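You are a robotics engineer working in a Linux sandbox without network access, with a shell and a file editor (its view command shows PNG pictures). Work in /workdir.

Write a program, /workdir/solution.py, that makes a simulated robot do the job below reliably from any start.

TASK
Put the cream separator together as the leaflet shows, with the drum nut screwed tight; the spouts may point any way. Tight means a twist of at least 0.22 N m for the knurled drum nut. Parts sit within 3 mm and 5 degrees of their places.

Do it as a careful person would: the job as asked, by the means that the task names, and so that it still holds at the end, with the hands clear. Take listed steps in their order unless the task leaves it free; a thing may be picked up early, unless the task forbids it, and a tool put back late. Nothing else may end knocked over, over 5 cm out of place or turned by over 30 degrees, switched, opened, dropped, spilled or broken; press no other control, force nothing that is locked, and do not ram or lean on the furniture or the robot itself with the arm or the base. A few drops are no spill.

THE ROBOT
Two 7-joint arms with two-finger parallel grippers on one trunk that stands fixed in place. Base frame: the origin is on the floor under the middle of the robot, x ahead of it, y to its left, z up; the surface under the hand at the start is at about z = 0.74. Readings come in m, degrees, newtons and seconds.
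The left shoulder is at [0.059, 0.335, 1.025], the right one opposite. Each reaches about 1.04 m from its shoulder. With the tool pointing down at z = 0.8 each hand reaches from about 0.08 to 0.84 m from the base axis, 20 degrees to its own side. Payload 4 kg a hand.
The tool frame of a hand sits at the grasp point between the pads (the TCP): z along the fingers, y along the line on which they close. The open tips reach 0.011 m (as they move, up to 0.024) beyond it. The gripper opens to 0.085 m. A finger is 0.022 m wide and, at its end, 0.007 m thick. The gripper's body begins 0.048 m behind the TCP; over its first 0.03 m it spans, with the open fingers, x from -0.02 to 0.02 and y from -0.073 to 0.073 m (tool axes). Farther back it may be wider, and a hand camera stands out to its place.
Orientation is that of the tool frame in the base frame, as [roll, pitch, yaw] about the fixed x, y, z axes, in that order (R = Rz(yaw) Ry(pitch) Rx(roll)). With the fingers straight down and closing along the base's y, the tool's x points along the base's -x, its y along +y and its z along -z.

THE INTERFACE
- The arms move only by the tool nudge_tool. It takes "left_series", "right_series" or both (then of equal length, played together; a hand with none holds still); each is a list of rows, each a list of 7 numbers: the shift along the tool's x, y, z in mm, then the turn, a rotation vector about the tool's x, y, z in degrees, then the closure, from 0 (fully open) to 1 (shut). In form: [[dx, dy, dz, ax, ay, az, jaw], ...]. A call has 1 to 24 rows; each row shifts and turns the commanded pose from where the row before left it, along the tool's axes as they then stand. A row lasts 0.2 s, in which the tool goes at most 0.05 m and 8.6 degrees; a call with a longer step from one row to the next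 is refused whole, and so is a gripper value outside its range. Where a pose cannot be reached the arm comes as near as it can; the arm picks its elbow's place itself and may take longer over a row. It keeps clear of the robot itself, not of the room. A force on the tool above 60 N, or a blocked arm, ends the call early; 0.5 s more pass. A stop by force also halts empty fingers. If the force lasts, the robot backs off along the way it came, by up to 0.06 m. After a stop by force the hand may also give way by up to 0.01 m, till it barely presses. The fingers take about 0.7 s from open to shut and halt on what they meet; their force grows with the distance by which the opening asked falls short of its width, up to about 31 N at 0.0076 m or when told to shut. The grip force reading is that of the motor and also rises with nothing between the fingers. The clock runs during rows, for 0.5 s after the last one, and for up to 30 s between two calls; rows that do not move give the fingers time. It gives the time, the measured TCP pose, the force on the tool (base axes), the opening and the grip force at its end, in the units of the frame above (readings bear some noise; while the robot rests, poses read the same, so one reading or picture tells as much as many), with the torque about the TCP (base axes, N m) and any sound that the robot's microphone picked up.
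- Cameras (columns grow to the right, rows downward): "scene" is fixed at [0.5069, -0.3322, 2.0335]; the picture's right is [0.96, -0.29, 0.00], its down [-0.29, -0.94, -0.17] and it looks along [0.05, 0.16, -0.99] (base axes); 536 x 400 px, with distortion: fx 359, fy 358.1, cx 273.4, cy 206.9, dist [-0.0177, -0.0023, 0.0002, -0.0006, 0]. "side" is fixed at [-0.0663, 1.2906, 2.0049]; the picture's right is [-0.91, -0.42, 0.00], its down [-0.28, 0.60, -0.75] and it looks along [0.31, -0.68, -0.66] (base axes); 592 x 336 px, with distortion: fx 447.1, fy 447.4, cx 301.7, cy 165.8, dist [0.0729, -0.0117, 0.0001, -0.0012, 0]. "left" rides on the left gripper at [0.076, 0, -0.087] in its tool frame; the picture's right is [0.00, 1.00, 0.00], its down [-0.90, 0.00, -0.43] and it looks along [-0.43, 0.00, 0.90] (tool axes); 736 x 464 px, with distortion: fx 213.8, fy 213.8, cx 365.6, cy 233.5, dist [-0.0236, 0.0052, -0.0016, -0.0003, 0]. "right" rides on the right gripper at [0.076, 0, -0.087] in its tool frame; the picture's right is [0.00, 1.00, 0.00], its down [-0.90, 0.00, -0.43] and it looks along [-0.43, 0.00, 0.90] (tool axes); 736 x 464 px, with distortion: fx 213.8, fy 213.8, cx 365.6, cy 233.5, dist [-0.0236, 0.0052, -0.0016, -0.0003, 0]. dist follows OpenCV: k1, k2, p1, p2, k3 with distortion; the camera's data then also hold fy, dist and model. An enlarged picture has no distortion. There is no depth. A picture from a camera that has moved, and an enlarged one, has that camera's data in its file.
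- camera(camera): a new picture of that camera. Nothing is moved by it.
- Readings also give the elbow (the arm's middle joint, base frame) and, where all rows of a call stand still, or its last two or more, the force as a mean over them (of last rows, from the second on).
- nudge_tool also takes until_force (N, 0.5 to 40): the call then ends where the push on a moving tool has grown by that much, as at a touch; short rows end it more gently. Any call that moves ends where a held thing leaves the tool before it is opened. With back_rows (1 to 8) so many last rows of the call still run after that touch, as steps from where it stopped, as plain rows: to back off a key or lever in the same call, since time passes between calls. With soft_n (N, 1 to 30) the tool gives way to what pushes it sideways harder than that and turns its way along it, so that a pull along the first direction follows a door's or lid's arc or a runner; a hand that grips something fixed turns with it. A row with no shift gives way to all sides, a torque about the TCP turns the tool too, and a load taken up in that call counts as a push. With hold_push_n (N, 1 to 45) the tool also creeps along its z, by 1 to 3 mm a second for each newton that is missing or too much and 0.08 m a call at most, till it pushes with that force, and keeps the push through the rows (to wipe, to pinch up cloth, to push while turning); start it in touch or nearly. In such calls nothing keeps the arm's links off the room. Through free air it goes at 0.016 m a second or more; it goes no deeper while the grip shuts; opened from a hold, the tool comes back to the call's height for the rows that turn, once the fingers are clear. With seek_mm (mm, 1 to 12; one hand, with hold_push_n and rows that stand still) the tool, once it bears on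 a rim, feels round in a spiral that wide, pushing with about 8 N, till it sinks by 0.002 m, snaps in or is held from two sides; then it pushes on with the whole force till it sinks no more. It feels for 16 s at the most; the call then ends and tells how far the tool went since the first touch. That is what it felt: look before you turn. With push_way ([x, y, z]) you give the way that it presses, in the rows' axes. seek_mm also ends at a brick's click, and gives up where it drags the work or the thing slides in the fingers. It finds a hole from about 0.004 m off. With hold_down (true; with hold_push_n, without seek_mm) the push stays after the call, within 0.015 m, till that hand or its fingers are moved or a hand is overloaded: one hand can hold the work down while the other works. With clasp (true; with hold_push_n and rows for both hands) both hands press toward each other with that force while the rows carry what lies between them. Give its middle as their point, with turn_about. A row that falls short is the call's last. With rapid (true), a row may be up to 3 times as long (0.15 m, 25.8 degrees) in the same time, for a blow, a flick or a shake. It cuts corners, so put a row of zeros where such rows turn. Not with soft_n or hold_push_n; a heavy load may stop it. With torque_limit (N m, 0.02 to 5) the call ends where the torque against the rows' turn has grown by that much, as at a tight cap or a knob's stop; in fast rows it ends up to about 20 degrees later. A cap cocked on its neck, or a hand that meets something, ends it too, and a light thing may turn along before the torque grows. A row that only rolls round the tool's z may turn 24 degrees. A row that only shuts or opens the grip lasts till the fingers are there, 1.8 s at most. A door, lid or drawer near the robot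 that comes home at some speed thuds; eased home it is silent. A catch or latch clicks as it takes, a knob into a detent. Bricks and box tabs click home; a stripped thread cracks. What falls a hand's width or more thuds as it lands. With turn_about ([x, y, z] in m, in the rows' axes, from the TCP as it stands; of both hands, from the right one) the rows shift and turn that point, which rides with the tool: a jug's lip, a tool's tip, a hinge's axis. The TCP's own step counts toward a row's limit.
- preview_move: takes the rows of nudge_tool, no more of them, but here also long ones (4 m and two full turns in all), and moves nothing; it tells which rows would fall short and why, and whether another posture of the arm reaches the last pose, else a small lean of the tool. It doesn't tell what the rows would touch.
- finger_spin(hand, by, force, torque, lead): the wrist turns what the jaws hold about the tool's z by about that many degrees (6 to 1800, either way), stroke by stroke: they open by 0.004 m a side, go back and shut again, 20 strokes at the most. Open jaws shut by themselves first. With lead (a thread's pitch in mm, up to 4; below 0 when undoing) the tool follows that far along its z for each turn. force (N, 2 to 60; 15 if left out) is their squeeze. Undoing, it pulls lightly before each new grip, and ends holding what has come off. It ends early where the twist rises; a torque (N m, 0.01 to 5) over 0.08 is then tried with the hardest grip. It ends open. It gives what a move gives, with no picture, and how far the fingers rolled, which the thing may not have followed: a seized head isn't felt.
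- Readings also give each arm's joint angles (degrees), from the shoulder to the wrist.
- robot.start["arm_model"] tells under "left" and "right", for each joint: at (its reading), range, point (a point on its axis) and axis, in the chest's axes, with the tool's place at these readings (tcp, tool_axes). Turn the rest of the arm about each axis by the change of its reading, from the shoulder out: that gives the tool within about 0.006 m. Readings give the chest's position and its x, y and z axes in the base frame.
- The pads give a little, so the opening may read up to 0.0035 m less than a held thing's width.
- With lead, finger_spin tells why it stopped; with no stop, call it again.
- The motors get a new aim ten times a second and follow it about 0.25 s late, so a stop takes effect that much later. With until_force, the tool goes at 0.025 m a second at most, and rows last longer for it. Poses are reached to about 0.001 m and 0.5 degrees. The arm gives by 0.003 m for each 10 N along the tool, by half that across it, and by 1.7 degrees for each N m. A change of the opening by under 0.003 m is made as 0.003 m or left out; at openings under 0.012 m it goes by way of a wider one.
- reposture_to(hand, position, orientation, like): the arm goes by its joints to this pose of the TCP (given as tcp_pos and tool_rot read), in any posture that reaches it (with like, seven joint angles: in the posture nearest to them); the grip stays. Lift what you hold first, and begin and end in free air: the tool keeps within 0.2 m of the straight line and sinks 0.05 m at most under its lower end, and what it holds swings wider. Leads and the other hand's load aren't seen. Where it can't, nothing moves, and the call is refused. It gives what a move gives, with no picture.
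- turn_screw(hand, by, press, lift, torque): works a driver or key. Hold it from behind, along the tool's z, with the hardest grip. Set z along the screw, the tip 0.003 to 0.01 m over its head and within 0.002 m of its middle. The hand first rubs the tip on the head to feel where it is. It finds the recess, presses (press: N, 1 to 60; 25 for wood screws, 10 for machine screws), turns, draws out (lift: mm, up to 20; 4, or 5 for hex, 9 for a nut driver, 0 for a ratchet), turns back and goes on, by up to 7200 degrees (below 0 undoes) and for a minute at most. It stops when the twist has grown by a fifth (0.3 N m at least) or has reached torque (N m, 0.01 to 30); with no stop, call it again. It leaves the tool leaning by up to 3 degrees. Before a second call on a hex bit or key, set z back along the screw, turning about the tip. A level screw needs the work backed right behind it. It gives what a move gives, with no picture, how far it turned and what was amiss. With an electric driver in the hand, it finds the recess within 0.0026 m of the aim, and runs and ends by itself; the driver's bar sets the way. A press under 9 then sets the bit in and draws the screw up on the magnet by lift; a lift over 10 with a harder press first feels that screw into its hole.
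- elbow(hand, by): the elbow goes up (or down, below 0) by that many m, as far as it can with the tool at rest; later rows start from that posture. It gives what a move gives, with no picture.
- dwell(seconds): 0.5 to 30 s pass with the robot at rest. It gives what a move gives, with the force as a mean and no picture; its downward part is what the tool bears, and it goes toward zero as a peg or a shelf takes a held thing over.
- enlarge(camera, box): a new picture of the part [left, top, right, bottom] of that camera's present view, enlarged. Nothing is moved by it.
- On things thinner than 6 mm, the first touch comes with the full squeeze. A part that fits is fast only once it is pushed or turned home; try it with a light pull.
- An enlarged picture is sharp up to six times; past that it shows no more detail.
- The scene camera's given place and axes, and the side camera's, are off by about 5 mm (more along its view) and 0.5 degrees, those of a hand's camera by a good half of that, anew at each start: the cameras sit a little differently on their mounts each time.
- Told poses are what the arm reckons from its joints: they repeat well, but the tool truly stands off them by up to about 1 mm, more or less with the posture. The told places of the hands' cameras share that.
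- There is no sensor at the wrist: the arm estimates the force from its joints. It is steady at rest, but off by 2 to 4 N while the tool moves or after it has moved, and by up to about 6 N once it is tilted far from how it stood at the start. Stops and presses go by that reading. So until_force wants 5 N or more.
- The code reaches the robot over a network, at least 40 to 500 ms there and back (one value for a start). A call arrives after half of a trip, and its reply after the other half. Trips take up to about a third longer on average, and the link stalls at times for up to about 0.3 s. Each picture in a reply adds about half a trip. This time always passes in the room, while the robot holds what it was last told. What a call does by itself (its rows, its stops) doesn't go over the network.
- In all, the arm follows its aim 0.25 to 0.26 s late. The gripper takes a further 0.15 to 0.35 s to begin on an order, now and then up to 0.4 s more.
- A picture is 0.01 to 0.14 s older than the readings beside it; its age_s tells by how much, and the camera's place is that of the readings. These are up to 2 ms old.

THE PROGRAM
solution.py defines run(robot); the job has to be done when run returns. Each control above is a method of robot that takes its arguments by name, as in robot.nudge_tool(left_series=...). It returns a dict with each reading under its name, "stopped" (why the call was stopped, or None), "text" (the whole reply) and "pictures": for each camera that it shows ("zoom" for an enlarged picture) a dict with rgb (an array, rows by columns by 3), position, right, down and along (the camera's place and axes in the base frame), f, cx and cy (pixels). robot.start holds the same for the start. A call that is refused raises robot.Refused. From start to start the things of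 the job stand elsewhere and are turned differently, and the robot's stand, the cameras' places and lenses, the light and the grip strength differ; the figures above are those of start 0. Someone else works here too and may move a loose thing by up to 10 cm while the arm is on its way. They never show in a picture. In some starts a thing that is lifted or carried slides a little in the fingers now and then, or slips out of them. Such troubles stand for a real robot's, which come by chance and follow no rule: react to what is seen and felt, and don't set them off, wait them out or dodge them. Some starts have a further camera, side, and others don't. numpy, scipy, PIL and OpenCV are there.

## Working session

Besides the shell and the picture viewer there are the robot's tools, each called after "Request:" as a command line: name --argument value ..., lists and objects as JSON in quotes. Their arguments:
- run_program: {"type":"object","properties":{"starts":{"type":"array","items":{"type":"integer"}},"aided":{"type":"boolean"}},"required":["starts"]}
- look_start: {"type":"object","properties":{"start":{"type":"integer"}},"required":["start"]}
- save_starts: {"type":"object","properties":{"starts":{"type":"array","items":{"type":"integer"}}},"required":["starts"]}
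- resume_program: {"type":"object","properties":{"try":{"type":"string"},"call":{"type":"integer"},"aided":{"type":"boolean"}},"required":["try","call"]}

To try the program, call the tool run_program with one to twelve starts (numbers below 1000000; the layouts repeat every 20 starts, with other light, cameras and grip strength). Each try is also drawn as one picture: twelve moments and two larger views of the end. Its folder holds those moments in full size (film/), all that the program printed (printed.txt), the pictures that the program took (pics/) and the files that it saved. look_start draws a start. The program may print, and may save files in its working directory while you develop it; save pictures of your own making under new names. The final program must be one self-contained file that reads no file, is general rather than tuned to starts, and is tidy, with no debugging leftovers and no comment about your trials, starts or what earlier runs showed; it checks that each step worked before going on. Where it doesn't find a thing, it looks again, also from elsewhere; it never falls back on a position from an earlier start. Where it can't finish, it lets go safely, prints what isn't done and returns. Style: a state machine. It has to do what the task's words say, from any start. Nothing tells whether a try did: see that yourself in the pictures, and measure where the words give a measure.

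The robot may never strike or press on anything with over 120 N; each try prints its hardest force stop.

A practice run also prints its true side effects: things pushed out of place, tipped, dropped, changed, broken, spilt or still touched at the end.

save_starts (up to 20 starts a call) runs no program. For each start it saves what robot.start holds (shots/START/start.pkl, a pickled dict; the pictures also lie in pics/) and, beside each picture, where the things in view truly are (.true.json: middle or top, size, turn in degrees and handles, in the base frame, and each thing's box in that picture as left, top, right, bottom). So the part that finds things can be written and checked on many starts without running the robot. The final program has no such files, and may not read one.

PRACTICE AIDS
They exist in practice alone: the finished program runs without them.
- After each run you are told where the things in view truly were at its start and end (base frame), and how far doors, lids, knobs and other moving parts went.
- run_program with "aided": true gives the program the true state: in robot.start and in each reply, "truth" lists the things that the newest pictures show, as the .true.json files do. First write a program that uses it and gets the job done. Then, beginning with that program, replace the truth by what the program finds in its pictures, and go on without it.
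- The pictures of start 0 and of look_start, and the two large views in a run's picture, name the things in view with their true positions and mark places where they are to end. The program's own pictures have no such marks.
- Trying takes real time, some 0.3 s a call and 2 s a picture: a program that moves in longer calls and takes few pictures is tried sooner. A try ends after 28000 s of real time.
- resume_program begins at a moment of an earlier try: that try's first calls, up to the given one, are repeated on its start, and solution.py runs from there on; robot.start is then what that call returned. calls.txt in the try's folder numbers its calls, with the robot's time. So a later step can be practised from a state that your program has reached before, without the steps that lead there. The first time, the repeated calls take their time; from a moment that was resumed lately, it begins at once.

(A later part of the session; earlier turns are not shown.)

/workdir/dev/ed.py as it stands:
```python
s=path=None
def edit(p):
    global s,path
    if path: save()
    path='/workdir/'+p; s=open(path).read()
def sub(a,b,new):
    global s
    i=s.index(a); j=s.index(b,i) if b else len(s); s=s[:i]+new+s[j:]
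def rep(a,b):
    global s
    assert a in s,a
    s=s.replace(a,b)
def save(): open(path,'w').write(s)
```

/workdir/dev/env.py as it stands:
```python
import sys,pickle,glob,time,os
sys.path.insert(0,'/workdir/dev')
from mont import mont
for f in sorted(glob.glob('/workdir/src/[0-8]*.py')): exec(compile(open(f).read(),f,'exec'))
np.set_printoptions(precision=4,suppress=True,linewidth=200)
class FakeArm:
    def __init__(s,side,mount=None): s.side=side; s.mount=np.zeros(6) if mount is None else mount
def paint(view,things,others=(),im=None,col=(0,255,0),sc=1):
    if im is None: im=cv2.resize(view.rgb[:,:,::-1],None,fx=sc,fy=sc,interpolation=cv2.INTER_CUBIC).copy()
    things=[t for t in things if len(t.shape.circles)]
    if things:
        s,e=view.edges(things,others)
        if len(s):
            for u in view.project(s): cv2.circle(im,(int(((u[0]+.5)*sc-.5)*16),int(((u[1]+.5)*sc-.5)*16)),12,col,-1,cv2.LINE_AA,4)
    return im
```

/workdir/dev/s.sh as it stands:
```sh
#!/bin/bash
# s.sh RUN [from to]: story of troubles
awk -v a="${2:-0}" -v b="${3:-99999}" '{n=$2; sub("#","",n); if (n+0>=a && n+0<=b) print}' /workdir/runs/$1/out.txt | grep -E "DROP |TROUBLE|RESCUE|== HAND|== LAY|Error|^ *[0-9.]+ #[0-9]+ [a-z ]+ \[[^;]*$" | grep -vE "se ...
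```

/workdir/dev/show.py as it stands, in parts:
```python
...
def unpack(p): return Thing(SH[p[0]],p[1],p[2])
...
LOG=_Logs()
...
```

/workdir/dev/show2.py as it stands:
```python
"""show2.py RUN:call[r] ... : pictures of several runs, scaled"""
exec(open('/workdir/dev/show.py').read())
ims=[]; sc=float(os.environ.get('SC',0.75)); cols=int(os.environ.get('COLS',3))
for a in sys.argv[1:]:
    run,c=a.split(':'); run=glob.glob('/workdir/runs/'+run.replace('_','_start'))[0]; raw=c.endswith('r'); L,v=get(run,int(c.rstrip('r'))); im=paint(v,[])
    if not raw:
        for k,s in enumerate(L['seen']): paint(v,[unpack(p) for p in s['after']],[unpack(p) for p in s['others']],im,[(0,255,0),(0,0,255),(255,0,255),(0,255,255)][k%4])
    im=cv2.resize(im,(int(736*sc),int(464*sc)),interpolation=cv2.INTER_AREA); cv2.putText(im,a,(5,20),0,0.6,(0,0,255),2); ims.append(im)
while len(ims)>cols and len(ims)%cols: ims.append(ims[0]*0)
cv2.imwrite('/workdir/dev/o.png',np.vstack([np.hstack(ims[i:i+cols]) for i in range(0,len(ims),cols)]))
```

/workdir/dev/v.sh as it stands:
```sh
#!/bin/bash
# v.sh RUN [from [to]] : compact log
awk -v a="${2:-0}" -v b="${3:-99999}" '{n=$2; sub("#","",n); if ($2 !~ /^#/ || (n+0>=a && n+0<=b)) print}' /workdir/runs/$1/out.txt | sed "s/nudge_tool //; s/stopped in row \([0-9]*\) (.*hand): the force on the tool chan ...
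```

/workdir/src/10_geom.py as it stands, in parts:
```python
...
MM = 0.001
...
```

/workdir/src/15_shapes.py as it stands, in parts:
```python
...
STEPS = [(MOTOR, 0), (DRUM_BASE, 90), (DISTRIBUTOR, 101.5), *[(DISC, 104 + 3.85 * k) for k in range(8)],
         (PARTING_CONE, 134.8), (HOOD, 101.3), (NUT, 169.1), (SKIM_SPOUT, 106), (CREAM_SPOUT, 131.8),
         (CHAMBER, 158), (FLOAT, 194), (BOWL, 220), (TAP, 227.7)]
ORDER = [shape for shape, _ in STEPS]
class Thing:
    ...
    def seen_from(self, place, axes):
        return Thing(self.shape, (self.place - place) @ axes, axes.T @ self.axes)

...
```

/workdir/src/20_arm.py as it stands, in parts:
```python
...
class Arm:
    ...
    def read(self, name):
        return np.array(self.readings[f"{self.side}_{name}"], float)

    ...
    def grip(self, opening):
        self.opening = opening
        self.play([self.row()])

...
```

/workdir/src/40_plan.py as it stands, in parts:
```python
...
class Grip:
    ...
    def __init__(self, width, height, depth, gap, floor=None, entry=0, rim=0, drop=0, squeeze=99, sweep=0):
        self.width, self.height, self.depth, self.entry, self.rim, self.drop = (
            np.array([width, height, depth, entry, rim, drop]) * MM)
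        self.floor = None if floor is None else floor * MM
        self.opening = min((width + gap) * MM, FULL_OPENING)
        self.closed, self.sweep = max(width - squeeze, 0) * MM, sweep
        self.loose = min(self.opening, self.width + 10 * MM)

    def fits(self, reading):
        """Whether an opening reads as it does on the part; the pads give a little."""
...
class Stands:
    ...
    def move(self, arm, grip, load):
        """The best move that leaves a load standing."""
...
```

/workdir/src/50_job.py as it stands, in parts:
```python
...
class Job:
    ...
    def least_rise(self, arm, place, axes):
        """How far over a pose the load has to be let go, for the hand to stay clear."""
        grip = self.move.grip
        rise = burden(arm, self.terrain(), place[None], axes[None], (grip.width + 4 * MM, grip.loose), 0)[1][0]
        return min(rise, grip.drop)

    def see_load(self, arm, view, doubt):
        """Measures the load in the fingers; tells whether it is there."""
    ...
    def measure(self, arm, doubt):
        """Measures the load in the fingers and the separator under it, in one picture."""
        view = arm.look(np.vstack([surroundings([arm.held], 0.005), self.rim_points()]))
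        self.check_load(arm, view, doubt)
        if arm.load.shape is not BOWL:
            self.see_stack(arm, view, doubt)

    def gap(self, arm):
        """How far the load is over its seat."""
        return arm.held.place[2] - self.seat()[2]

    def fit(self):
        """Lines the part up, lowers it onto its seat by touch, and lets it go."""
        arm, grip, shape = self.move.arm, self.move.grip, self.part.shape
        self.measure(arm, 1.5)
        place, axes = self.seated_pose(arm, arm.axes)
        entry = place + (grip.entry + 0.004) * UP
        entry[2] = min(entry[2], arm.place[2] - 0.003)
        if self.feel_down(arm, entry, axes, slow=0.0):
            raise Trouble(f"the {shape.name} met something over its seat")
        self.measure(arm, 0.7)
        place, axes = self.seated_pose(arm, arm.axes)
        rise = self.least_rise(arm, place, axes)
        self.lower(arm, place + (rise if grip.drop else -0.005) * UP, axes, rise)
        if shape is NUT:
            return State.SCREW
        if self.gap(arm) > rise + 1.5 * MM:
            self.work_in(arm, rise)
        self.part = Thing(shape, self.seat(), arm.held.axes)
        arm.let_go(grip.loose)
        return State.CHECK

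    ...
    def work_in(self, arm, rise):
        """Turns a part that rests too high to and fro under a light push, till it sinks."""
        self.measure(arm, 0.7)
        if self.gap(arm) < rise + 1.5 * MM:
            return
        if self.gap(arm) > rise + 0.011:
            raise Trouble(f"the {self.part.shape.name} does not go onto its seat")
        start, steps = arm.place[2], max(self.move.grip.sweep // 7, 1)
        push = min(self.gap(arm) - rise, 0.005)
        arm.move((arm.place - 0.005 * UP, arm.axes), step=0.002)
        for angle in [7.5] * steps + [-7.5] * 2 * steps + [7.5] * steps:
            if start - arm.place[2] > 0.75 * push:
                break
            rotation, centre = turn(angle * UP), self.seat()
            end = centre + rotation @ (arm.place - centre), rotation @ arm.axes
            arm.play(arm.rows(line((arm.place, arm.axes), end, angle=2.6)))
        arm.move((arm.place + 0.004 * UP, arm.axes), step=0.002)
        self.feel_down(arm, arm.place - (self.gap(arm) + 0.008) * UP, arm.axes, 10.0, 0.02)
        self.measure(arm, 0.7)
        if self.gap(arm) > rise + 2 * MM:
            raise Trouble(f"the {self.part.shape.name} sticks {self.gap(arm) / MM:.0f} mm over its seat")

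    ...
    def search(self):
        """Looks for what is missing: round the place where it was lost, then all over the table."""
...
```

```bash
cd /workdir; bash dev/v.sh 049_start131 403 422; echo; bash dev/v.sh 049_start138 476 505; SC=0.6 COLS=3 python3 dev/show2.py 049_131:404 049_131:409 049_131:411 049_131:422 049_138:484 049_138:492
```

```text
 850.8 #403 . r n=22 p=[568.4 -94.2 1082.8] f=[1.4 1.4 -2.6] w=3.6 j=[23 36 -5 49 3 95 9] 
 850.8 #404 see bowl 1 sup 0.68 n 77 [-1. -1.81 -0.38 4.45 0.2 2.23]
 850.8 #404 see bowl 1 sup 0.69 n 77 [-0.15 -1.81 -0.4 4.45 0.22 2.73]
 850.8 #404 see bowl 1 sup 0.73 n 83 [6.86 -1.43 -0.77 4.53 0.17 6.82]
 850.8 #405 see float 18 sup 0.82 n 161 [1.17 -0.24 0.01 0. 0. 0.]
 853.7 #406 . r n=6 p=[518.5 -10.8 1090.1] f=[0.4 -0.3 -2.7] w=3.6 j=[36 36 -4 48 7 97 -3] 
 853.7 #406 == FIT 18 
 853.7 #407 see bowl 1 sup 0.71 n 82 [0.01 -0.01 0.06 0. 0. -0.01]
 853.7 #407 see bowl 1 sup 0.72 n 83 [0.05 -0.07 -0.01 0.01 0.02 0.03]
 853.7 #407 see bowl 1 sup 0.72 n 82 [0.03 0. 0.08 -0. 0. 0.01]
 856.2 #408 . r n=4 U8 p=[518.1 -11.4 1067.] f=[0.1 1.8 -3.1] w=3.6 j=[35 36 -4 53 7 92 -4] 
 856.2 #409 see bowl 1 sup 0.77 n 89 [0. -0.08 -0.11 0.03 0.01 0.02]
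 859.7 #410 . r n=10 U8 p=[518.2 -11. 1056.1] f=[0.1 2.3 -2.] w=3.6 j=[36 36 -4 55 7 90 -4] TOUCH10
 859.7 #411 see bowl 1 sup 0.75 n 86 [-0. -0.01 -0.08 -0.07 -0.14 0.01]
 859.7 #411 see bowl 1 sup 0.76 n 88 [-0. -0. -0.08 -0.07 -0.14 0.01]
 861.5 #412 . r n=3 p=[518.5 -11. 1056.2] f=[-0.5 3.6 5.2] w=3.6 j=[35 36 -4 55 7 90 -4] 
 862.8 #413 . r n=3 p=[508.5 -18.1 1056.2] f=[2.9 3.1 3.4] w=3.6 j=[35 33 -6 60 8 87 2] 
 864.1 #414 . r n=3 p=[517.6 -11.4 1055.9] f=[-0.6 1.2 4.1] w=3.6 j=[36 36 -4 55 7 90 -4] 
 865.5 #415 . r n=3 p=[529.3 -4.8 1055.6] f=[-1. 1.2 5.7] w=3.6 j=[36 39 -2 50 6 93 -10] 
 866.8 #416 . r n=3 p=[518.8 -10.3 1055.8] f=[4.2 3.4 5.5] w=3.6 j=[36 36 -4 55 8 89 -4] 
 868.2 #417 . r n=3 p=[518.4 -11.1 1056.] f=[4.2 1.8 3.1] w=3.6 j=[36 36 -4 55 7 90 -4] 
 870.2 #418 . r n=6 U10 p=[518. -11.2 1055.9] f=[2.2 0.6 0.4] w=3.6 j=[36 36 -4 55 7 90 -4] TOUCH6
 870.2 #419 see bowl 1 sup 0.80 n 93 [-0. -0. 0.06 -0.13 0.07 0.01]
 872.0 #420 . r n=1 p=[518.4 -11.7 1055.2] f=[0.6 -0.2 1.3] w=14.8 j=[35 36 -4 54 7 90 -4] 
 872.0 #420 == CHECK 18 
 873.1 #421 . r n=2 p=[518.4 -11.6 1089.6] f=[0.5 1.3 -0.6] w=14.8 j=[36 36 -4 48 7 97 -3] 
 873.1 #422 see float 18 sup 0.00 n 0 [0. 0. 0. 0. 0. 0.]
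 873.1 #422 see bowl 1 sup 0.86 n 127 [0.87 -0.87 0.86 0.76 0.63 0.]
 873.1 #422 == CHOOSE 19 
 873.1 #422 == TAKE 19 tap at [718.35 -335.63 752.92] tilt 93 left cost 1.31 lean 45 take -15 w42 h112 put 85

1063.1 #476 . r n=10 p=[768.4 -140. 1086.8] f=[0.7 -0.1 -3.2] w=2.5 j=[19 51 5 22 3 87 -21] 
1063.1 #477 see bowl 1 sup 0.82 n 109 [0.45 1.74 -0.96 -3.8 -0.12 -1.66]
1063.1 #478 see float 18 sup 0.83 n 86 [-0.42 0.07 0.26 0. 0. 0.]
1067.1 #479 . r n=6 p=[757. -236.6 1091.7] f=[1.7 -0.1 -1.1] w=2.5 j=[9 42 2 39 -1 78 -13] 
1067.1 #479 cpu 6
1067.1 #479 == FIT 18 
1067.1 #480 see bowl 1 sup 0.85 n 113 [0.09 0.18 -0.3 -0.04 0.06 -0.09]
1069.9 #481 . r n=4 U8 p=[758. -236.5 1066.5] f=[0.5 -0.5 0.] w=2.5 j=[9 42 2 45 -1 72 -13] 
1069.9 #482 see bowl 1 sup 0.90 n 120 [0.01 -0.01 -0.01 -0. -0. 0.]
1073.5 #483 . r n=10 U8 p=[757.6 -237.1 1055.8] f=[0.5 -1.6 5.2] w=2.5 j=[8 41 2 48 -1 70 -13] 
1073.5 #484 see bowl 1 sup 0.91 n 120 [0.01 0.03 -0.05 0.11 -0.01 0.02]
1075.7 #485 . r n=3 p=[757.6 -237.5 1055.5] f=[-1.5 -2.5 10.4] w=2.5 j=[8 41 1 48 -2 70 -12] 
1077.1 #486 . r n=3 p=[769.4 -236. 1054.9] f=[-3.2 -1. 9.1] w=2.5 j=[5 44 -2 43 -3 72 -4] 
1078.5 #487 . r n=3 p=[759. -236.1 1054.6] f=[3.1 -2.9 8.] w=2.5 j=[8 41 1 49 -2 68 -12] 
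1080.0 #488 . r n=3 p=[746.9 -234.5 1054.9] f=[4.2 -1.7 7.6] w=2.5 j=[11 39 4 53 0 66 -22] 
1081.5 #489 . r n=3 p=[757. -235.8 1054.7] f=[-3.3 0. 9.4] w=2.5 j=[8 41 1 49 -2 69 -12] 
1082.9 #490 . r n=3 p=[757.4 -235.4 1054.9] f=[-2.2 -0.9 5.3] w=2.5 j=[8 41 1 48 -2 69 -13] 
1085.0 #491 . r n=6 U10 p=[757.2 -236.3 1054.4] f=[-3.9 -2.2 14.2] w=2.5 j=[8 41 1 49 -2 68 -12] 
1085.0 #492 see bowl 1 sup 0.89 n 117 [-0.07 0.02 -0.16 0.85 -0.42 0.11]
1085.0 #492 == RECOVER 18 
1085.0 #492 TROUBLE 2 the bowl sticks 3 mm over its seat
1085.0 #493 see bowl 1 sup 0.89 n 117 [-0. 0.04 0.02 0.01 0.01 0.]
1087.8 #494 . r n=4 p=[758.9 -236.3 1068.7] f=[-0.4 -0.6 -2.8] w=2.5 j=[8 42 2 44 -1 73 -13] 
1087.8 #494 == LIFT 18 
1090.2 #495 . r n=4 p=[758. -236.4 1080.3] f=[-0.7 0.4 -3.2] w=2.5 j=[8 42 2 42 -1 75 -13] 
1090.2 #495 == CARRY 18 
1092.3 #496 . r n=5 p=[767.4 -139.8 1083.] f=[-0.9 -0.4 -2.] w=2.5 j=[18 49 4 27 1 83 -21] 
1092.3 #497 see bowl 1 sup 0.80 n 106 [0.07 -0.15 0.17 -0.97 0.02 -0.1]
1092.3 #498 see float 18 sup 0.86 n 100 [0.97 2.3 0.14 0. 0. 0.]
1095.7 #499 . r n=5 p=[758.5 -235. 1089.4] f=[0.4 -1. -1.5] w=2.5 j=[9 42 2 41 -1 76 -13] 
1095.7 #499 == FIT 18 
1095.7 #500 see bowl 1 sup 0.89 n 118 [0.05 0.16 -0.14 -0.01 0.04 -0.05]
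1098.4 #501 . r n=4 U8 p=[758.2 -233.8 1066.6] f=[0.1 -0.6 -1.9] w=2.5 j=[9 42 2 45 -1 72 -13] 
1098.4 #502 see bowl 1 sup 0.89 n 118 [-0.01 -0.04 0.03 -0. -0. 0.01]
1102.4 #503 . r n=10 U8 p=[758.5 -235. 1056.] f=[0.5 -0.1 0.3] w=2.5 j=[9 41 2 48 -1 70 -13] TOUCH10
1103.9 #504 . r n=1 p=[758.4 -234.2 1055.6] f=[-0.5 -0.5 1.5] w=14.8 j=[9 41 2 48 -1 69 -13] 
1103.9 #504 == CHECK 18 
1105.1 #505 . r n=2 p=[758.2 -234. 1090.8] f=[0.9 0. -0.5] w=14.8 j=[9 42 2 41 -1 76 -13] 
```

View /workdir/dev/o.png

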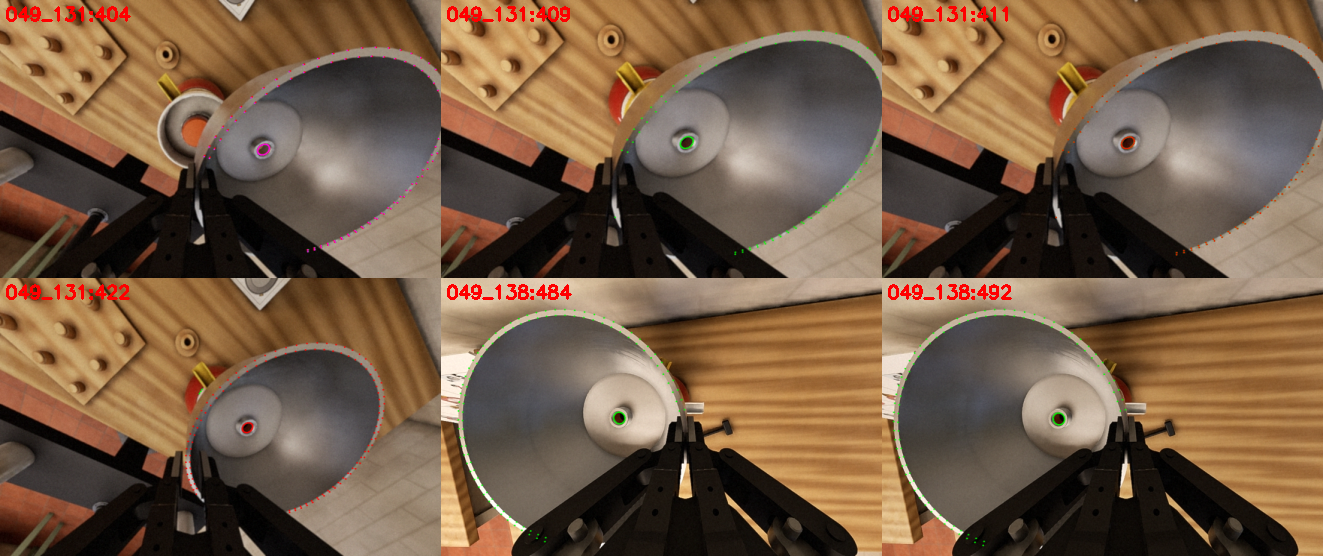

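```bash
cd /workdir; cat > dev/t48.py <<'E'
"""t48.py batches: gap over the seat at the moment of release, per shape"""
exec(open('/workdir/dev/show.py').read())
import collections,re
for b in sys.argv[1:]:
    G=collections.defaultdict(list)
    for run in sorted(glob.glob('/workdir/runs/%s_*'%b)):
        snaps=LOG[run]['snaps']; lines=open(run+'/out.txt').read().split('\n')
        for (n0,d0),(n1,d1) in zip(snaps,snaps[1:]):
            if n0!='FIT': continue
            k=len(d0['stack']); V=[v for v in LOG[run]['views'] if d0['calls']<v['call']<=d1['calls']]
            if len(V)<2: continue
            v=V[1]; S=[s for s in v['seen'] if len(s['after'])==1 and s['after'][0][0]==ORDER[k].name]
            s=max(S,key=lambda s:s['support']); load=unpack(s['after'][0]).seen_from(*v['tool'][:2])
            L=[l for l in lines if ' #%d  '%(v['call']+1) in l and 'nudge' in l]
            if not L: continue
            z=float(re.search(r'p=\[([^\]]*)\]',L[0]).group(1).split()[2])
            G[ORDER[k].name].append((z-v['tool'][0][2]*1e3+s['after'][0][1][2]*1e3-740-STEPS[k][1],len(V)>2))
    for k,g in G.items():
        g=np.array(g); print(b,k,'median %.1f'%np.median(g[:,0]),'extra looks',int(g[:,1].sum()),np.sort(g[:,0]).round(1)[-12:])
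E
python3 dev/t48.py 044 049
```

```text
044 drum base median 4.9 extra looks 12 [3.5 3.6 3.6 4.1 4.5 4.9 5.1 5.4 5.8 5.8 6.  6.4]
044 distributor median 0.2 extra looks 0 [-0.7 -0.1 -0.1 -0.  -0.   0.1  0.3  0.3  0.3  0.3  0.4 51. ]
044 cone disc median 8.0 extra looks 0 [17.1 18.7 19.5 19.5 19.6 19.9 20.1 20.2 20.5 20.8 20.9 21. ]
044 parting cone median -1.2 extra looks 0 [-2.2 -2.1 -1.8 -1.4 -1.3 -1.2 -1.2 -1.  -0.7 -0.6 -0.4  0. ]
044 drum hood median -0.3 extra looks 0 [-1.5 -0.5 -0.5 -0.5 -0.4 -0.3 -0.3 -0.2 -0.1  0.1  0.3  0.7]
044 drum nut median 12.1 extra looks 0 [11.  11.2 11.2 11.4 11.6 12.  12.1 12.1 12.4 12.7 13.3 14.1]
044 skim spout median -0.8 extra looks 0 [-1.2 -1.2 -1.1 -0.8 -0.8 -0.8 -0.7 -0.7 -0.6 -0.4 -0.3  0. ]
044 cream spout median -0.5 extra looks 0 [-1.2 -1.  -0.7 -0.7 -0.6 -0.5 -0.5 -0.4 -0.3 -0.2  0.1  0.5]
044 float chamber median -0.3 extra looks 0 [-1.  -0.9 -0.6 -0.5 -0.4 -0.3 -0.3 -0.3 -0.3 -0.2  0.1  0.8]
044 float median 2.1 extra looks 1 [1.4 1.8 1.8 2.  2.  2.1 2.1 2.4 2.5 2.9 2.9 3.8]
044 bowl median 0.4 extra looks 1 [-0.9 -0.7 -0.5  0.3  0.3  0.3  0.4  0.5  0.8  1.   1.1  7.1]
044 tap median -1.6 extra looks 0 [-2.3 -2.1 -2.  -1.8 -1.7 -1.7 -1.6 -1.3 -1.2 -0.8 -0.5  0.1]
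049 drum base median 5.3 extra looks 11 [0.2 3.8 4.4 4.5 4.9 5.2 5.3 5.4 5.5 5.5 6.  7.1]
049 distributor median 0.7 extra looks 0 [0.1 0.4 0.5 0.5 0.6 0.6 0.8 0.8 0.8 0.9 0.9 1.1]
049 cone disc median 8.3 extra looks 0 [17.3 19.3 19.7 19.7 20.1 20.4 20.5 20.7 20.9 20.9 21.1 21.6]
049 parting cone median -0.8 extra looks 0 [-1.5 -1.5 -1.3 -1.  -1.  -0.9 -0.6 -0.5 -0.5 -0.1 -0.1 -0. ]
049 drum hood median 0.4 extra looks 2 [-0.6 -0.6 -0.4 -0.4  0.3  0.4  0.4  0.7  0.8  0.9  0.9  1.5]
049 drum nut median 12.4 extra looks 0 [11.6 12.  12.1 12.1 12.2 12.2 12.6 12.7 13.  13.1 13.1 15.1]
049 skim spout median -0.7 extra looks 0 [-1.1 -1.  -0.9 -0.9 -0.7 -0.7 -0.6 -0.4 -0.2 -0.2 -0.1  0.6]
049 cream spout median -0.0 extra looks 0 [-0.6 -0.6 -0.6 -0.2 -0.1 -0.1  0.   0.   0.2  0.4  0.6  1.1]
049 float chamber median -0.1 extra looks 0 [-0.7 -0.6 -0.3 -0.2 -0.2 -0.1 -0.1  0.1  0.1  0.4  0.6  0.9]
049 float median 2.2 extra looks 1 [1.6 1.7 2.1 2.1 2.1 2.2 2.2 2.4 2.4 2.7 3.8 4.5]
049 bowl median 0.6 extra looks 2 [0.  0.2 0.2 0.3 0.4 0.6 0.6 0.7 1.  1.1 1.1 1.2]
049 tap median -0.9 extra looks 0 [-1.8 -1.7 -1.5 -1.4 -1.3 -1.  -0.8 -0.2  0.2  0.2  0.3  0.5]
```

```bash
cd /workdir; bash dev/v.sh 049_start138 200 230 | cut -c1-130; grep -n "== CHECK 13" runs/049_start134/out.txt | head -1; awk '/== SCREW/{p=1} /== CHOOSE 14/{p=0} p' runs/049_start134/out.txt | tail -42 | sed -E 's/nudge_tool //; s/ +/ /g; s/j=\[.*\] ?//' | cut -c1-170
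```

```text
 467.0 #200 . r n=19 p=[515.7 -192.1 846.1] f=[-0.7 -0.6 0.6] w=85.1 j=[38 34 14 107 20 36 -88] 
 467.0 #201 see drum hood 1 sup 0.76 n 70 [0.12 0.5 0.35 0. 0. 0.]
 471.6 #202 . r n=6 U8 p=[515.3 -191.4 778.] f=[-0.9 -0.3 1.6] w=85.1 j=[40 42 15 109 20 26 -91] 
 471.6 #203 see drum hood 1 sup 0.90 n 71 [-0.27 -0.07 1.14 0. 0. 0.]
 474.3 #204 . r n=1 p=[515.5 -191.2 778.3] f=[-0.5 0. 1.6] w=73.1 j=[39 42 15 109 20 26 -91] 
 474.3 #204 == LIFT 12 
 475.9 #205 . r n=4 p=[515.6 -190.9 789.8] f=[0.3 -0.8 -1.4] w=73.1 j=[39 40 15 108 20 28 -90] 
 475.9 #205 == CARRY 12 
 481.5 #206 . r n=22 p=[765.6 -138.9 978.5] f=[-1.6 -0.3 -0.8] w=73.1 j=[12 49 -12 48 16 65 -18] 
 481.5 #206 == FIT 12 
 481.5 #207 see drum hood 1 sup 0.95 n 75 [0.54 0.56 -0.73 -0.05 0.31 -0.45]
 481.5 #207 see parting cone 12 sup 0.95 n 104 [-0.05 0.01 0.43 0. 0. 0.]
 486.6 #208 . r n=6 U8 p=[765.3 -138.7 900.9] f=[0.2 -0.5 1.] w=73.1 j=[12 52 -11 55 16 55 -20] 
 486.6 #209 see drum hood 1 sup 0.84 n 66 [-0.09 -0.06 0. 0.1 -0.13 0.03]
 486.6 #209 see parting cone 12 sup 0.80 n 98 [0.2 0.02 0.11 0. 0. 0.]
 490.5 #210 . r n=11 U8 p=[766.5 -138.1 879.6] f=[-0.8 -1. 8.2] w=73.1 j=[12 53 -10 57 16 51 -21] 
 492.5 #211 . r n=1 p=[766.1 -137.8 879.6] f=[0.5 -0.9 2.4] w=85.1 j=[13 53 -10 57 16 51 -21] 
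 492.5 #211 == CHECK 12 
 493.9 #212 . r n=2 p=[765.7 -138.2 908.5] f=[0.9 0.8 -0.1] w=85.1 j=[12 52 -11 55 16 55 -20] 
 493.9 #213 see parting cone 12 sup 0.90 n 172 [-0.3 -0.1 0.63 0. 0. 0.]
 493.9 #213 see drum hood 1 sup 0.87 n 72 [2.02 0.39 2.1 -0.23 -1.83 0.]
 493.9 #213 == RECOVER 12 
 493.9 #213 TROUBLE 1 the drum hood does not sit as it should
 495.7 #214 . r n=1 p=[765.8 -138.4 908.3] f=[1. 0.8 0.] w=85.1 j=[12 52 -11 55 16 55 -20] 
 497.3 #215 . r n=4 p=[765.8 -138.6 938.8] f=[1. -0.6 -1.4] w=85.1 j=[13 50 -11 52 15 59 -19] 
 497.3 #215 == CHOOSE 12 
 497.3 #215 == TAKE 12 drum hood at [770.45 -137.9 843.43] tilt 2 right cost 2.06 lean 22 take 10 w75 h33 put 10
 499.0 #216 . r n=3 p=[767.2 -138. 920.] f=[-0.3 -0.2 1.3] w=85.1 j=[11 50 -12 57 16 52 -14] 
 499.0 #217 see drum hood 1 sup 0.88 n 72 [-0.1 0.09 -0.79 0. 0. 0.65]
 502.3 #218 . r n=4 U8 p=[767.5 -138.8 882.4] f=[0.5 0.1 1.6] w=85.1 j=[11 52 -12 61 17 47 -15] 
 502.3 #219 see drum hood 1 sup 0.89 n 62 [0.22 -0.08 -0.75 0. 0. -0.56]
 505.1 #220 . r n=1 p=[767.5 -138.6 882.8] f=[0.9 0.1 1.5] w=74.5 j=[11 52 -12 61 17 47 -15] 
 505.1 #220 == LIFT 12 
 507.4 #221 . r n=7 p=[768.1 -139. 910.6] f=[0.7 -0.3 -1.3] w=74.5 j=[11 50 -12 59 16 50 -14] 
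 507.4 #221 == CARRY 12 
 508.9 #222 . r n=3 p=[765.3 -138.6 963.] f=[0.2 0. -0.5] w=74.5 j=[11 49 -13 51 14 61 -12] 
 508.9 #222 == FIT 12 
 508.9 #223 see drum hood 1 sup 0.93 n 53 [-1.46 0.2 1.25 0.98 -1.42 0.37]
 508.9 #223 see parting cone 12 sup 0.97 n 118 [0.13 0.02 0.48 0. 0. 0.]
 513.3 #224 . r n=6 U8 p=[766.3 -139.6 903.7] f=[1.8 0.2 0.4] w=74.5 j=[12 51 -11 58 16 51 -15] 
 513.3 #225 see drum hood 1 sup 0.86 n 48 [-0.22 -0.08 0.15 0.06 -0.18 0.03]
 513.3 #225 see parting cone 12 sup 0.78 n 101 [0.23 -0.12 0.32 0. 0. 0.]
 517.6 #226 . r n=11 U8 p=[767.3 -138.4 883.2] f=[0.1 -0.3 3.5] w=74.5 j=[12 52 -11 61 16 47 -15] TOUCH11
 519.1 #227 . r n=1 p=[767.4 -138.4 883.1] f=[0.7 -0.8 1.8] w=85.1 j=[12 52 -11 60 16 48 -15] 
 519.1 #227 == CHECK 12 
 520.3 #228 . r n=2 p=[767. -138.4 918.9] f=[0.9 0.1 -0.2] w=85.1 j=[12 50 -11 57 15 53 -14] 
 520.3 #229 see parting cone 12 sup 0.91 n 182 [-0.26 0.08 0.76 0. 0. 0.]
 520.3 #229 see drum hood 1 sup 0.80 n 66 [0.38 0.15 -0.08 0.26 -1.09 0.]
 520.3 #229 == CHOOSE 13 
 520.3 #229 == TAKE 13 drum nut at [400.32 -266.68 740.] tilt 0 right cost 3.35 lean 20 take 90 w34 h12 put 15
 527.0 #230 . r n=24 p=[411.3 -265.3 801.4] f=[0.5 0.3 -0.3] w=51.2 j=[-39 43 -47 123 23 27 68] 
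435: 639.7 #324 == CHECK 13 
 583.3 #287 . r n=1 p=[ 481.1 -193.6 939.5] f=[0.5 0.5 1.3] tq=[0.15 0.08 0. ] w=33.1 
 588.1 #288 . r n=20 {'torque_limit': 0.3} p=[ 482.8 -205.3 938.4] f=[-2.8 -0.9 5.7] tq=[ 0.12 -0.03 0.05] w=33.1 
 589.4 #289 . r n=1 p=[ 482.6 -205.4 937.2] f=[-0.4 -1.6 2. ] tq=[0.21 0.08 0. ] w=43.6 
 589.4 #290 see drum nut 1 sup 0.98 n 60 [-0.29 0.51 0.26 0. 0. 0. ]
 594.2 #291 . r n=20 p=[ 481.1 -193.6 938.9] f=[-0.3 -1.2 0.1] tq=[ 0.1 0.04 -0.07] w=43.6 
 596.0 #292 . r n=1 p=[ 481.1 -193.6 938.9] f=[-1.1 -1.3 -0.5] tq=[ 0.07 0.01 -0.06] w=32.4 
 603.4 #293 . r n=20 {'torque_limit': 0.3} p=[ 482.4 -205.6 937.8] f=[-1.6 -0.1 7.3] tq=[-0.1 0.32 0.17] w=32.4 
 605.0 #294 . r n=1 p=[ 482.5 -205.6 937.8] f=[0.4 0. 2.5] tq=[-0.07 0.28 0.12] w=43.9 
 605.0 #295 see drum nut 1 sup 0.95 n 58 [-0.04 0.08 -0.26 0. 0. 0. ]
 610.0 #296 . r n=20 p=[ 481.7 -192.9 936.3] f=[ 0.9 -2.6 0.6] tq=[ 0.34 0.26 -0.04] w=43.9 
 611.9 #297 . r n=1 p=[ 481.6 -193. 936.6] f=[-0.5 -2.7 0.1] tq=[ 0.34 0.18 -0.03] w=33.1 
 615.0 #298 . r n=20 {'torque_limit': 0.3} p=[ 486.8 -199.6 936.4] f=[-0.2 1.2 0.2] tq=[-0.1 0.08 0.09] w=32.4 stopped in row 12 (right hand): the torque grew by the amou
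 616.2 #299 . r n=1 p=[ 486.8 -199.6 936.5] f=[-0.2 1.2 0.3] tq=[-0.18 0.09 0.08] w=43.9 
 616.2 #300 see drum nut 1 sup 0.98 n 60 [ 0.05 -0.6 0.33 0. 0. 0. ]
 619.3 #301 . r n=11 p=[ 481.3 -193.4 937.8] f=[ 0.4 -0.1 0.8] tq=[ 0.15 0.05 -0.1 ] w=43.9 
 621.0 #302 . r n=1 p=[ 481.2 -193.4 937.8] f=[-0.3 0.1 1. ] tq=[ 0.13 0. -0.1 ] w=33.1 
 621.8 #303 . r n=1 p=[ 481.4 -193.6 937.8] f=[ 1.5 -1.7 3. ] tq=[ 0.35 0.23 -0.25] w=32.8 
 622.7 #304 . r n=1 p=[ 481.5 -193.6 937.8] f=[ 1. -1.2 0.9] tq=[ 0.19 0.11 -0.18] w=32.8 
 623.5 #305 . r n=1 p=[ 481.7 -193.4 937.8] f=[ 1.5 -1.4 0.8] tq=[0.21 0.13 0.01] w=32.4 
 624.4 #306 . r n=1 p=[ 481.8 -193.1 938. ] f=[ 0.7 -1. 1.7] tq=[0.21 0.13 0.23] w=32.4 
 625.2 #307 . r n=1 p=[ 482. -193.3 938. ] f=[ 1.4 -0.1 2.1] tq=[0.03 0.27 0.3 ] w=32.8 
 626.0 #308 . r n=1 p=[ 482.3 -193.2 938. ] f=[ 0.7 -1. 1.7] tq=[0.27 0.15 0.27] w=32.8 
 626.8 #309 . r n=1 p=[ 482.7 -193.1 938. ] f=[-0.6 -0.2 1.9] tq=[0.15 0. 0.37] w=33.1 
 627.6 #310 . r n=1 p=[ 482.8 -193.3 938. ] f=[ 0.6 -1. 2.8] tq=[0.39 0.21 0.28] w=33.5 
 628.5 #311 . r n=1 p=[ 483. -193.3 938. ] f=[ 0.8 -1.6 2.2] tq=[0.44 0.08 0.29] w=33.5 
 629.3 #312 . r n=1 p=[ 483.6 -193.4 937.8] f=[ 0.6 -1.3 1. ] tq=[0.31 0.17 0.31] w=33.5 
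 630.1 #313 . r n=1 p=[ 483.8 -193.5 937.8] f=[ 1.5 -0.4 0.1] tq=[0.05 0.21 0.3 ] w=34.1 
 631.0 #314 . r n=1 p=[ 484. -193.6 937.8] f=[ 1.2 -1.4 0.7] tq=[0.23 0.15 0.27] w=34.1 
 631.8 #315 . r n=1 p=[ 484.3 -193.7 937.9] f=[ 0.2 -1.2 0.8] tq=[0.21 0.13 0.3 ] w=34.1 
 632.6 #316 . r n=1 p=[ 484.3 -193.9 937.9] f=[0.9 0.7 1.3] tq=[-0.02 -0.08 0.37] w=34.1 
 633.5 #317 . r n=1 p=[ 484.1 -194.3 938.1] f=[ 1.1 -0.7 1.2] tq=[0.03 0.2 0.26] w=34.1 
 634.3 #318 . r n=1 p=[ 484.3 -194.5 938. ] f=[-0.4 -1. 1.5] tq=[0.17 0.05 0.26] w=33.5 
 635.1 #319 . r n=1 p=[ 484.5 -194.7 938.1] f=[-0.1 -1.1 -0.1] tq=[0.06 0.16 0.23] w=33.5 
 636.0 #320 . r n=1 p=[ 484.9 -194.8 938. ] f=[-0.6 -1.6 1.2] tq=[0.2 0.05 0.09] w=33.1 
 636.8 #321 . r n=1 p=[ 485. -195. 938.] f=[-0.4 -1.5 1.5] tq=[0.23 0.05 0.05] w=33.1 
 637.6 #322 . r n=1 p=[ 485.3 -195. 938. ] f=[ 0.3 -1.2 2. ] tq=[ 0.25 0.04 -0.04] w=32.8 
 638.4 #323 . r n=1 p=[ 485.3 -195.2 938. ] f=[ 0.1 -0.9 0.1] tq=[0.13 0.11 0.04] w=32.4 
 639.7 #324 . r n=1 p=[ 485.3 -195.2 938. ] f=[-0.2 -0.1 -0.2] tq=[0.02 0.1 0.07] w=43.9 
 639.7 #324 == CHECK 13 
 640.7 #325 . r n=2 p=[ 485. -195.3 972.3] f=[-1. -1.7 0. ] tq=[ 0.32 -0.01 0.1 ] w=43.9 
 640.7 #326 see drum hood 13 sup 0.94 n 195 [0.14 0.08 0.05 0. 0. 0. ]
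 640.7 #326 see drum nut 1 sup 0.87 n 53 [-0.69 -0.52 0.04 0.05 0.04 0. ]
```

```bash
cd /workdir; python3 - <<'E'
exec(open('/workdir/dev/ed.py').read())
edit('src/40_plan.py')
rep('''        self.loose = min(self.opening, self.width + 10 * MM)
''','''        self.loose = min(self.opening, self.width + 10 * MM)
        self.doubt = 1.5 * MM + 0.014 * self.rim  # How well the held part's height is known.
''')
edit('src/50_job.py')
rep("if self.gap(arm) > rise + 1.5 * MM:\n            self.work_in","if self.gap(arm) > rise + grip.doubt:\n            self.work_in")
rep('''        self.measure(arm, 0.7)
        if self.gap(arm) < rise + 1.5 * MM:
            return
''','''        grip = self.move.grip
        self.measure(arm, 0.7)
        if self.gap(arm) < rise + grip.doubt:
            return
''')
rep("max(self.move.grip.sweep // 7, 1)","max(grip.sweep // 7, 1)")
rep("if self.gap(arm) > rise + 2 * MM:","if self.gap(arm) > rise + grip.doubt + 0.5 * MM:")
save()
E
for r in 135 137 139; do echo "--- $r"; bash dev/s.sh 049_start$r | cut -c1-190 | head -30; done
```

```text
--- 135
#374 TROUBLE 1 the right arm did not get where it was sent: stopped in row 8 (right hand): the held thing left
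#381 skim spout [394 -469 758] t19
#445 TROUBLE 1 the right arm did not get where it was sent: stopped in row 19 (right hand): the held thing lef
#452 bowl [379 -712 740]
--- 137
#358 TROUBLE 1 the skim spout is not where it was
#364 skim spout [278 -503 740]
#372 TROUBLE 2 the right arm did not get where it was sent: stopped in row 7 (right hand): the held thing left
#380 skim spout [265 -454 740]
#383 TROUBLE 3 the fingers met something on their way to the skim spout
#394 TROUBLE 4 the left arm did not get where it was sent: stopped in row 7 (left hand): the held thing left t
#401 skim spout [284 -390 739]
--- 139
#202 TROUBLE 1 the drum hood is not where it was
#208 drum hood [317 -319 739]
#397 TROUBLE 1 the right arm did not get where it was sent: stopped in row 6 (right hand): the held thing left
#404 bowl [730 -400 741]
#411 TROUBLE 2 the right arm did not get where it was sent: stopped in row 5 (right hand): the held thing left
#418 bowl [715 -384 740]
```

```bash
cd /workdir; cat dev/t23.py; python3 dev/t23.py 2>&1 | cut -c1-150 | tail -50
```

```text
import re,glob
for f in sorted(glob.glob('/workdir/runs/0*/out.txt')):
    L=open(f).read().split('\n')
    for i,l in enumerate(L):
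        if ' . ' in l and 'held thing left' in l:
            tk=[k for k in range(i) if '== TAKE' in L[k]]; lf=[k for k in range(i) if '== LIFT' in L[k] or '== CARRY' in L[k]]
            if not tk or 'RESCUE' in L[tk[-1]]: continue
            t0=float(L[[k for k in lf if k>tk[-1]][0]].split()[0]) if [k for k in lf if k>tk[-1]] else 0
            print(f.split('/')[3],re.search(r'TAKE (\d+ [a-z ]+) at (\[[^]]*\])',L[tk[-1]]).groups(),'dt %.1f'%(float(l.split()[0])-t0),re.search(r'n=\d+',l).group(),re.search(r'row \d+',l).group(),re.search(r'p=\[[^]]*\]',l).group(), 'thud' if 'thud' in l else '')
023_start60 ('2 distributor', '[511.93  76.67 740.  ]') dt 3.6 n=20 row 9 p=[547.8  10.9 902.9] 
023_start62 ('13 drum nut', '[333.86 -91.62 740.  ]') dt 5.3 n=17 row 12 p=[ 500.6 -117.6  944.8] thud
023_start66 ('12 drum hood', '[ 426.4  -202.95  740.  ]') dt 4.0 n=22 row 8 p=[ 504.3 -199.   832.9] 
023_start67 ('1 drum base', '[420.15 -19.95 740.  ]') dt 3.3 n=15 row 7 p=[468.  -60.7 900.6] 
023_start67 ('6 cone disc', '[534.82 199.47 763.  ]') dt 5.0 n=22 row 15 p=[445.3 -42.2 859.2] 
033_start73 ('9 cone disc', '[451.14 333.32 763.  ]') dt 5.8 n=23 row 18 p=[486.8   0.1 921.7] thud
033_start78 ('14 skim spout', '[ 356.58 -347.72  739.32]') dt 3.3 n=24 row 7 p=[ 378.8 -334.7  837.8] 
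033_start80 ('14 skim spout', '[ 421.69 -514.21  740.  ]') dt 3.2 n=23 row 6 p=[ 426.1 -511.1  811.4] 
039_start102 ('16 float chamber', '[ 590.59 -298.63  739.44]') dt 3.0 n=17 row 6 p=[ 645.7 -270.8  966.3] 
039_start96 ('2 distributor', '[ 301.35 -149.33  740.  ]') dt 3.7 n=16 row 6 p=[ 358.6 -150.   880.2] 
039_start96 ('14 skim spout', '[ 323.05 -433.33  740.  ]') dt 4.0 n=15 row 6 p=[ 390.7 -351.9  884.8] 
040_start105 ('8 cone disc', '[289.38 167.17 763.  ]') dt 7.5 n=9 row 1 p=[ 516.8 -206.2  898.4] 
040_start109 ('6 cone disc', '[436.81 242.26 763.  ]') dt 6.5 n=24 row 20 p=[448.6 -71.1 876.1] 
040_start111 ('16 float chamber', '[ 582.88 -450.21  740.  ]') dt 2.9 n=20 row 5 p=[ 544.2 -333.   847.8] 
040_start114 ('1 drum base', '[285.61 -72.11 740.  ]') dt 3.6 n=15 row 7 p=[363.  -98.6 889.2] 
040_start114 ('13 drum nut', '[ 282.85 -319.21  740.  ]') dt 3.7 n=16 row 6 p=[ 325.4 -271.9  819.8] 
049_start135 ('14 skim spout', '[ 318.19 -508.23  740.  ]') dt 3.9 n=24 row 8 p=[ 359.3 -475.1  852.3] 
049_start135 ('18 bowl', '[ 766.54 -644.9   740.  ]') dt 6.4 n=24 row 19 p=[ 377.1 -569.   950.1] 
049_start137 ('14 skim spout', '[ 277.87 -502.67  740.06]') dt 3.4 n=24 row 7 p=[ 233.9 -432.5  836.9] 
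049_start137 ('14 skim spout', '[ 264.19 -454.12  740.1 ]') dt 3.6 n=24 row 7 p=[ 251.6 -331.1  825.6] 
049_start139 ('18 bowl', '[ 798.4  -428.97  740.  ]') dt 3.9 n=23 row 6 p=[ 640.3 -323.6  897.2] 
049_start139 ('18 bowl', '[ 729.63 -400.11  740.6 ]') dt 3.8 n=22 row 5 p=[ 659.8 -284.9  892.7] 
```

```bash
cd /workdir; awk 'length>110{print FILENAME":"FNR": "length}' src/*.py | awk -F: '{c[$1]++} END{for(k in c) print k,c[k]}'; awk 'length>116{print FILENAME":"FNR": "length": "$0}' src/*.py; python3 -m pyflakes --version 2>/dev/null; python3 -m pycodestyle --version 2>/dev/null
```

```text
src/40_plan.py 3
src/50_job.py 8
src/20_arm.py 2
src/15_shapes.py 2
src/35_find.py 5
src/40_plan.py:158: 120:     PARTING_CONE: [Grip(57, height=0.5, depth=6, gap=16, squeeze=5), Grip(33.5, height=23, depth=6, gap=18, squeeze=5)],
src/50_job.py:326: 120:             askew = Sighting(view, [part], self.near(part), doubt * spread(0.8, 0.8, 0.8, 2, 2), part.middle, part.axes)
src/50_job.py:425: 117:         fingers = Thing(Shape("fingers", boxes=np.vstack(hand_boxes(giver.width)[:2]) / MM), giver.place, giver.axes)
```

```bash
cd /workdir; awk 'length>110{print FILENAME":"FNR": "$0}' src/*.py
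```

```text
src/15_shapes.py:48:         self.section = np.zeros((round(self.height / self.CELL) + 4, round(self.radius / self.CELL) + 4), np.uint8)
src/15_shapes.py:149:             [(0, 0), (5, 0), (7.2, 5), (7.2, 17.3), (12, 17.3), (12, 21.4), (4.2, 21.4), (4.2, 104), (0, 104)],
src/20_arm.py:196:         raised = np.arccos(np.clip((UPPER_ARM ** 2 + reach ** 2 - FOREARM ** 2) / (2 * UPPER_ARM * reach), -1, 1))
src/20_arm.py:197:         flexed = np.arccos(np.clip((reach ** 2 - UPPER_ARM ** 2 - FOREARM ** 2) / (2 * UPPER_ARM * FOREARM), -1, 1))
src/35_find.py:133:     matches = cv2.GaussianBlur(cv2.dilate(matches, np.ones((int(stride) | 1,) * 2, np.uint8)), (0, 0), stride / 2)
src/35_find.py:148:         if eye[2] - heights.max() < 0.07 or terrain.lack(middles[:1], 50, 0) + heights[0] < TABLE + rise - 0.02:
src/35_find.py:190:     view, eye, sightings = view.without([thing for thing in others if thing not in pegs]), view.camera()[0], []
src/35_find.py:192:     for thing in [*(Thing(shape, place) for place in places), *islice(likely_poses(view, shape, terrain), 32)]:
src/35_find.py:307:         if sum(rival.shape is thing.shape for rival in rivals) < max(ORDER.count(thing.shape), 1) + spare and all(
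src/40_plan.py:99:             place = self.height * UP + side * self.rim * axes[:, 1] + (depth - tip_reach(self.width)) * axes[:, 2]
src/40_plan.py:158:     PARTING_CONE: [Grip(57, height=0.5, depth=6, gap=16, squeeze=5), Grip(33.5, height=23, depth=6, gap=18, squeeze=5)],
src/40_plan.py:161:     SKIM_SPOUT: [Grip(4.5, height=1.5, depth=3, gap=10, rim=56.5), Grip(4.5, height=29, depth=6, gap=8, rim=62.5)],
src/50_job.py:252:                 arm is move.arm and np.linalg.norm(turn_vector(axes.T @ failed)) < 12 for arm, failed in self.tried)
src/50_job.py:300:                 if not route(taker, terrain, self.rest_pose(taker), (place - RETREAT * axes[:, 2], axes), None):
src/50_job.py:311:         moves = self.preferred((move for arm in self.arms for move in pick_ups(arm, part, terrain)), part)[:30]
src/50_job.py:326:             askew = Sighting(view, [part], self.near(part), doubt * spread(0.8, 0.8, 0.8, 2, 2), part.middle, part.axes)
src/50_job.py:425:         fingers = Thing(Shape("fingers", boxes=np.vstack(hand_boxes(giver.width)[:2]) / MM), giver.place, giver.axes)
src/50_job.py:485:         rise = burden(arm, self.terrain(), place[None], axes[None], (grip.width + 4 * MM, grip.loose), 0)[1][0]
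src/50_job.py:493:             tries.append(Sighting(view, [arm.held], self.stack, wider * doubt * spread(2, 1 / wider, 2, 2, 3, 2),
src/50_job.py:730:         lookouts = [(np.array([x, y, TABLE]), far) for x in (0.3, 0.52, 0.74) for y in np.arange(-0.58, 0.4, 0.22)]
```

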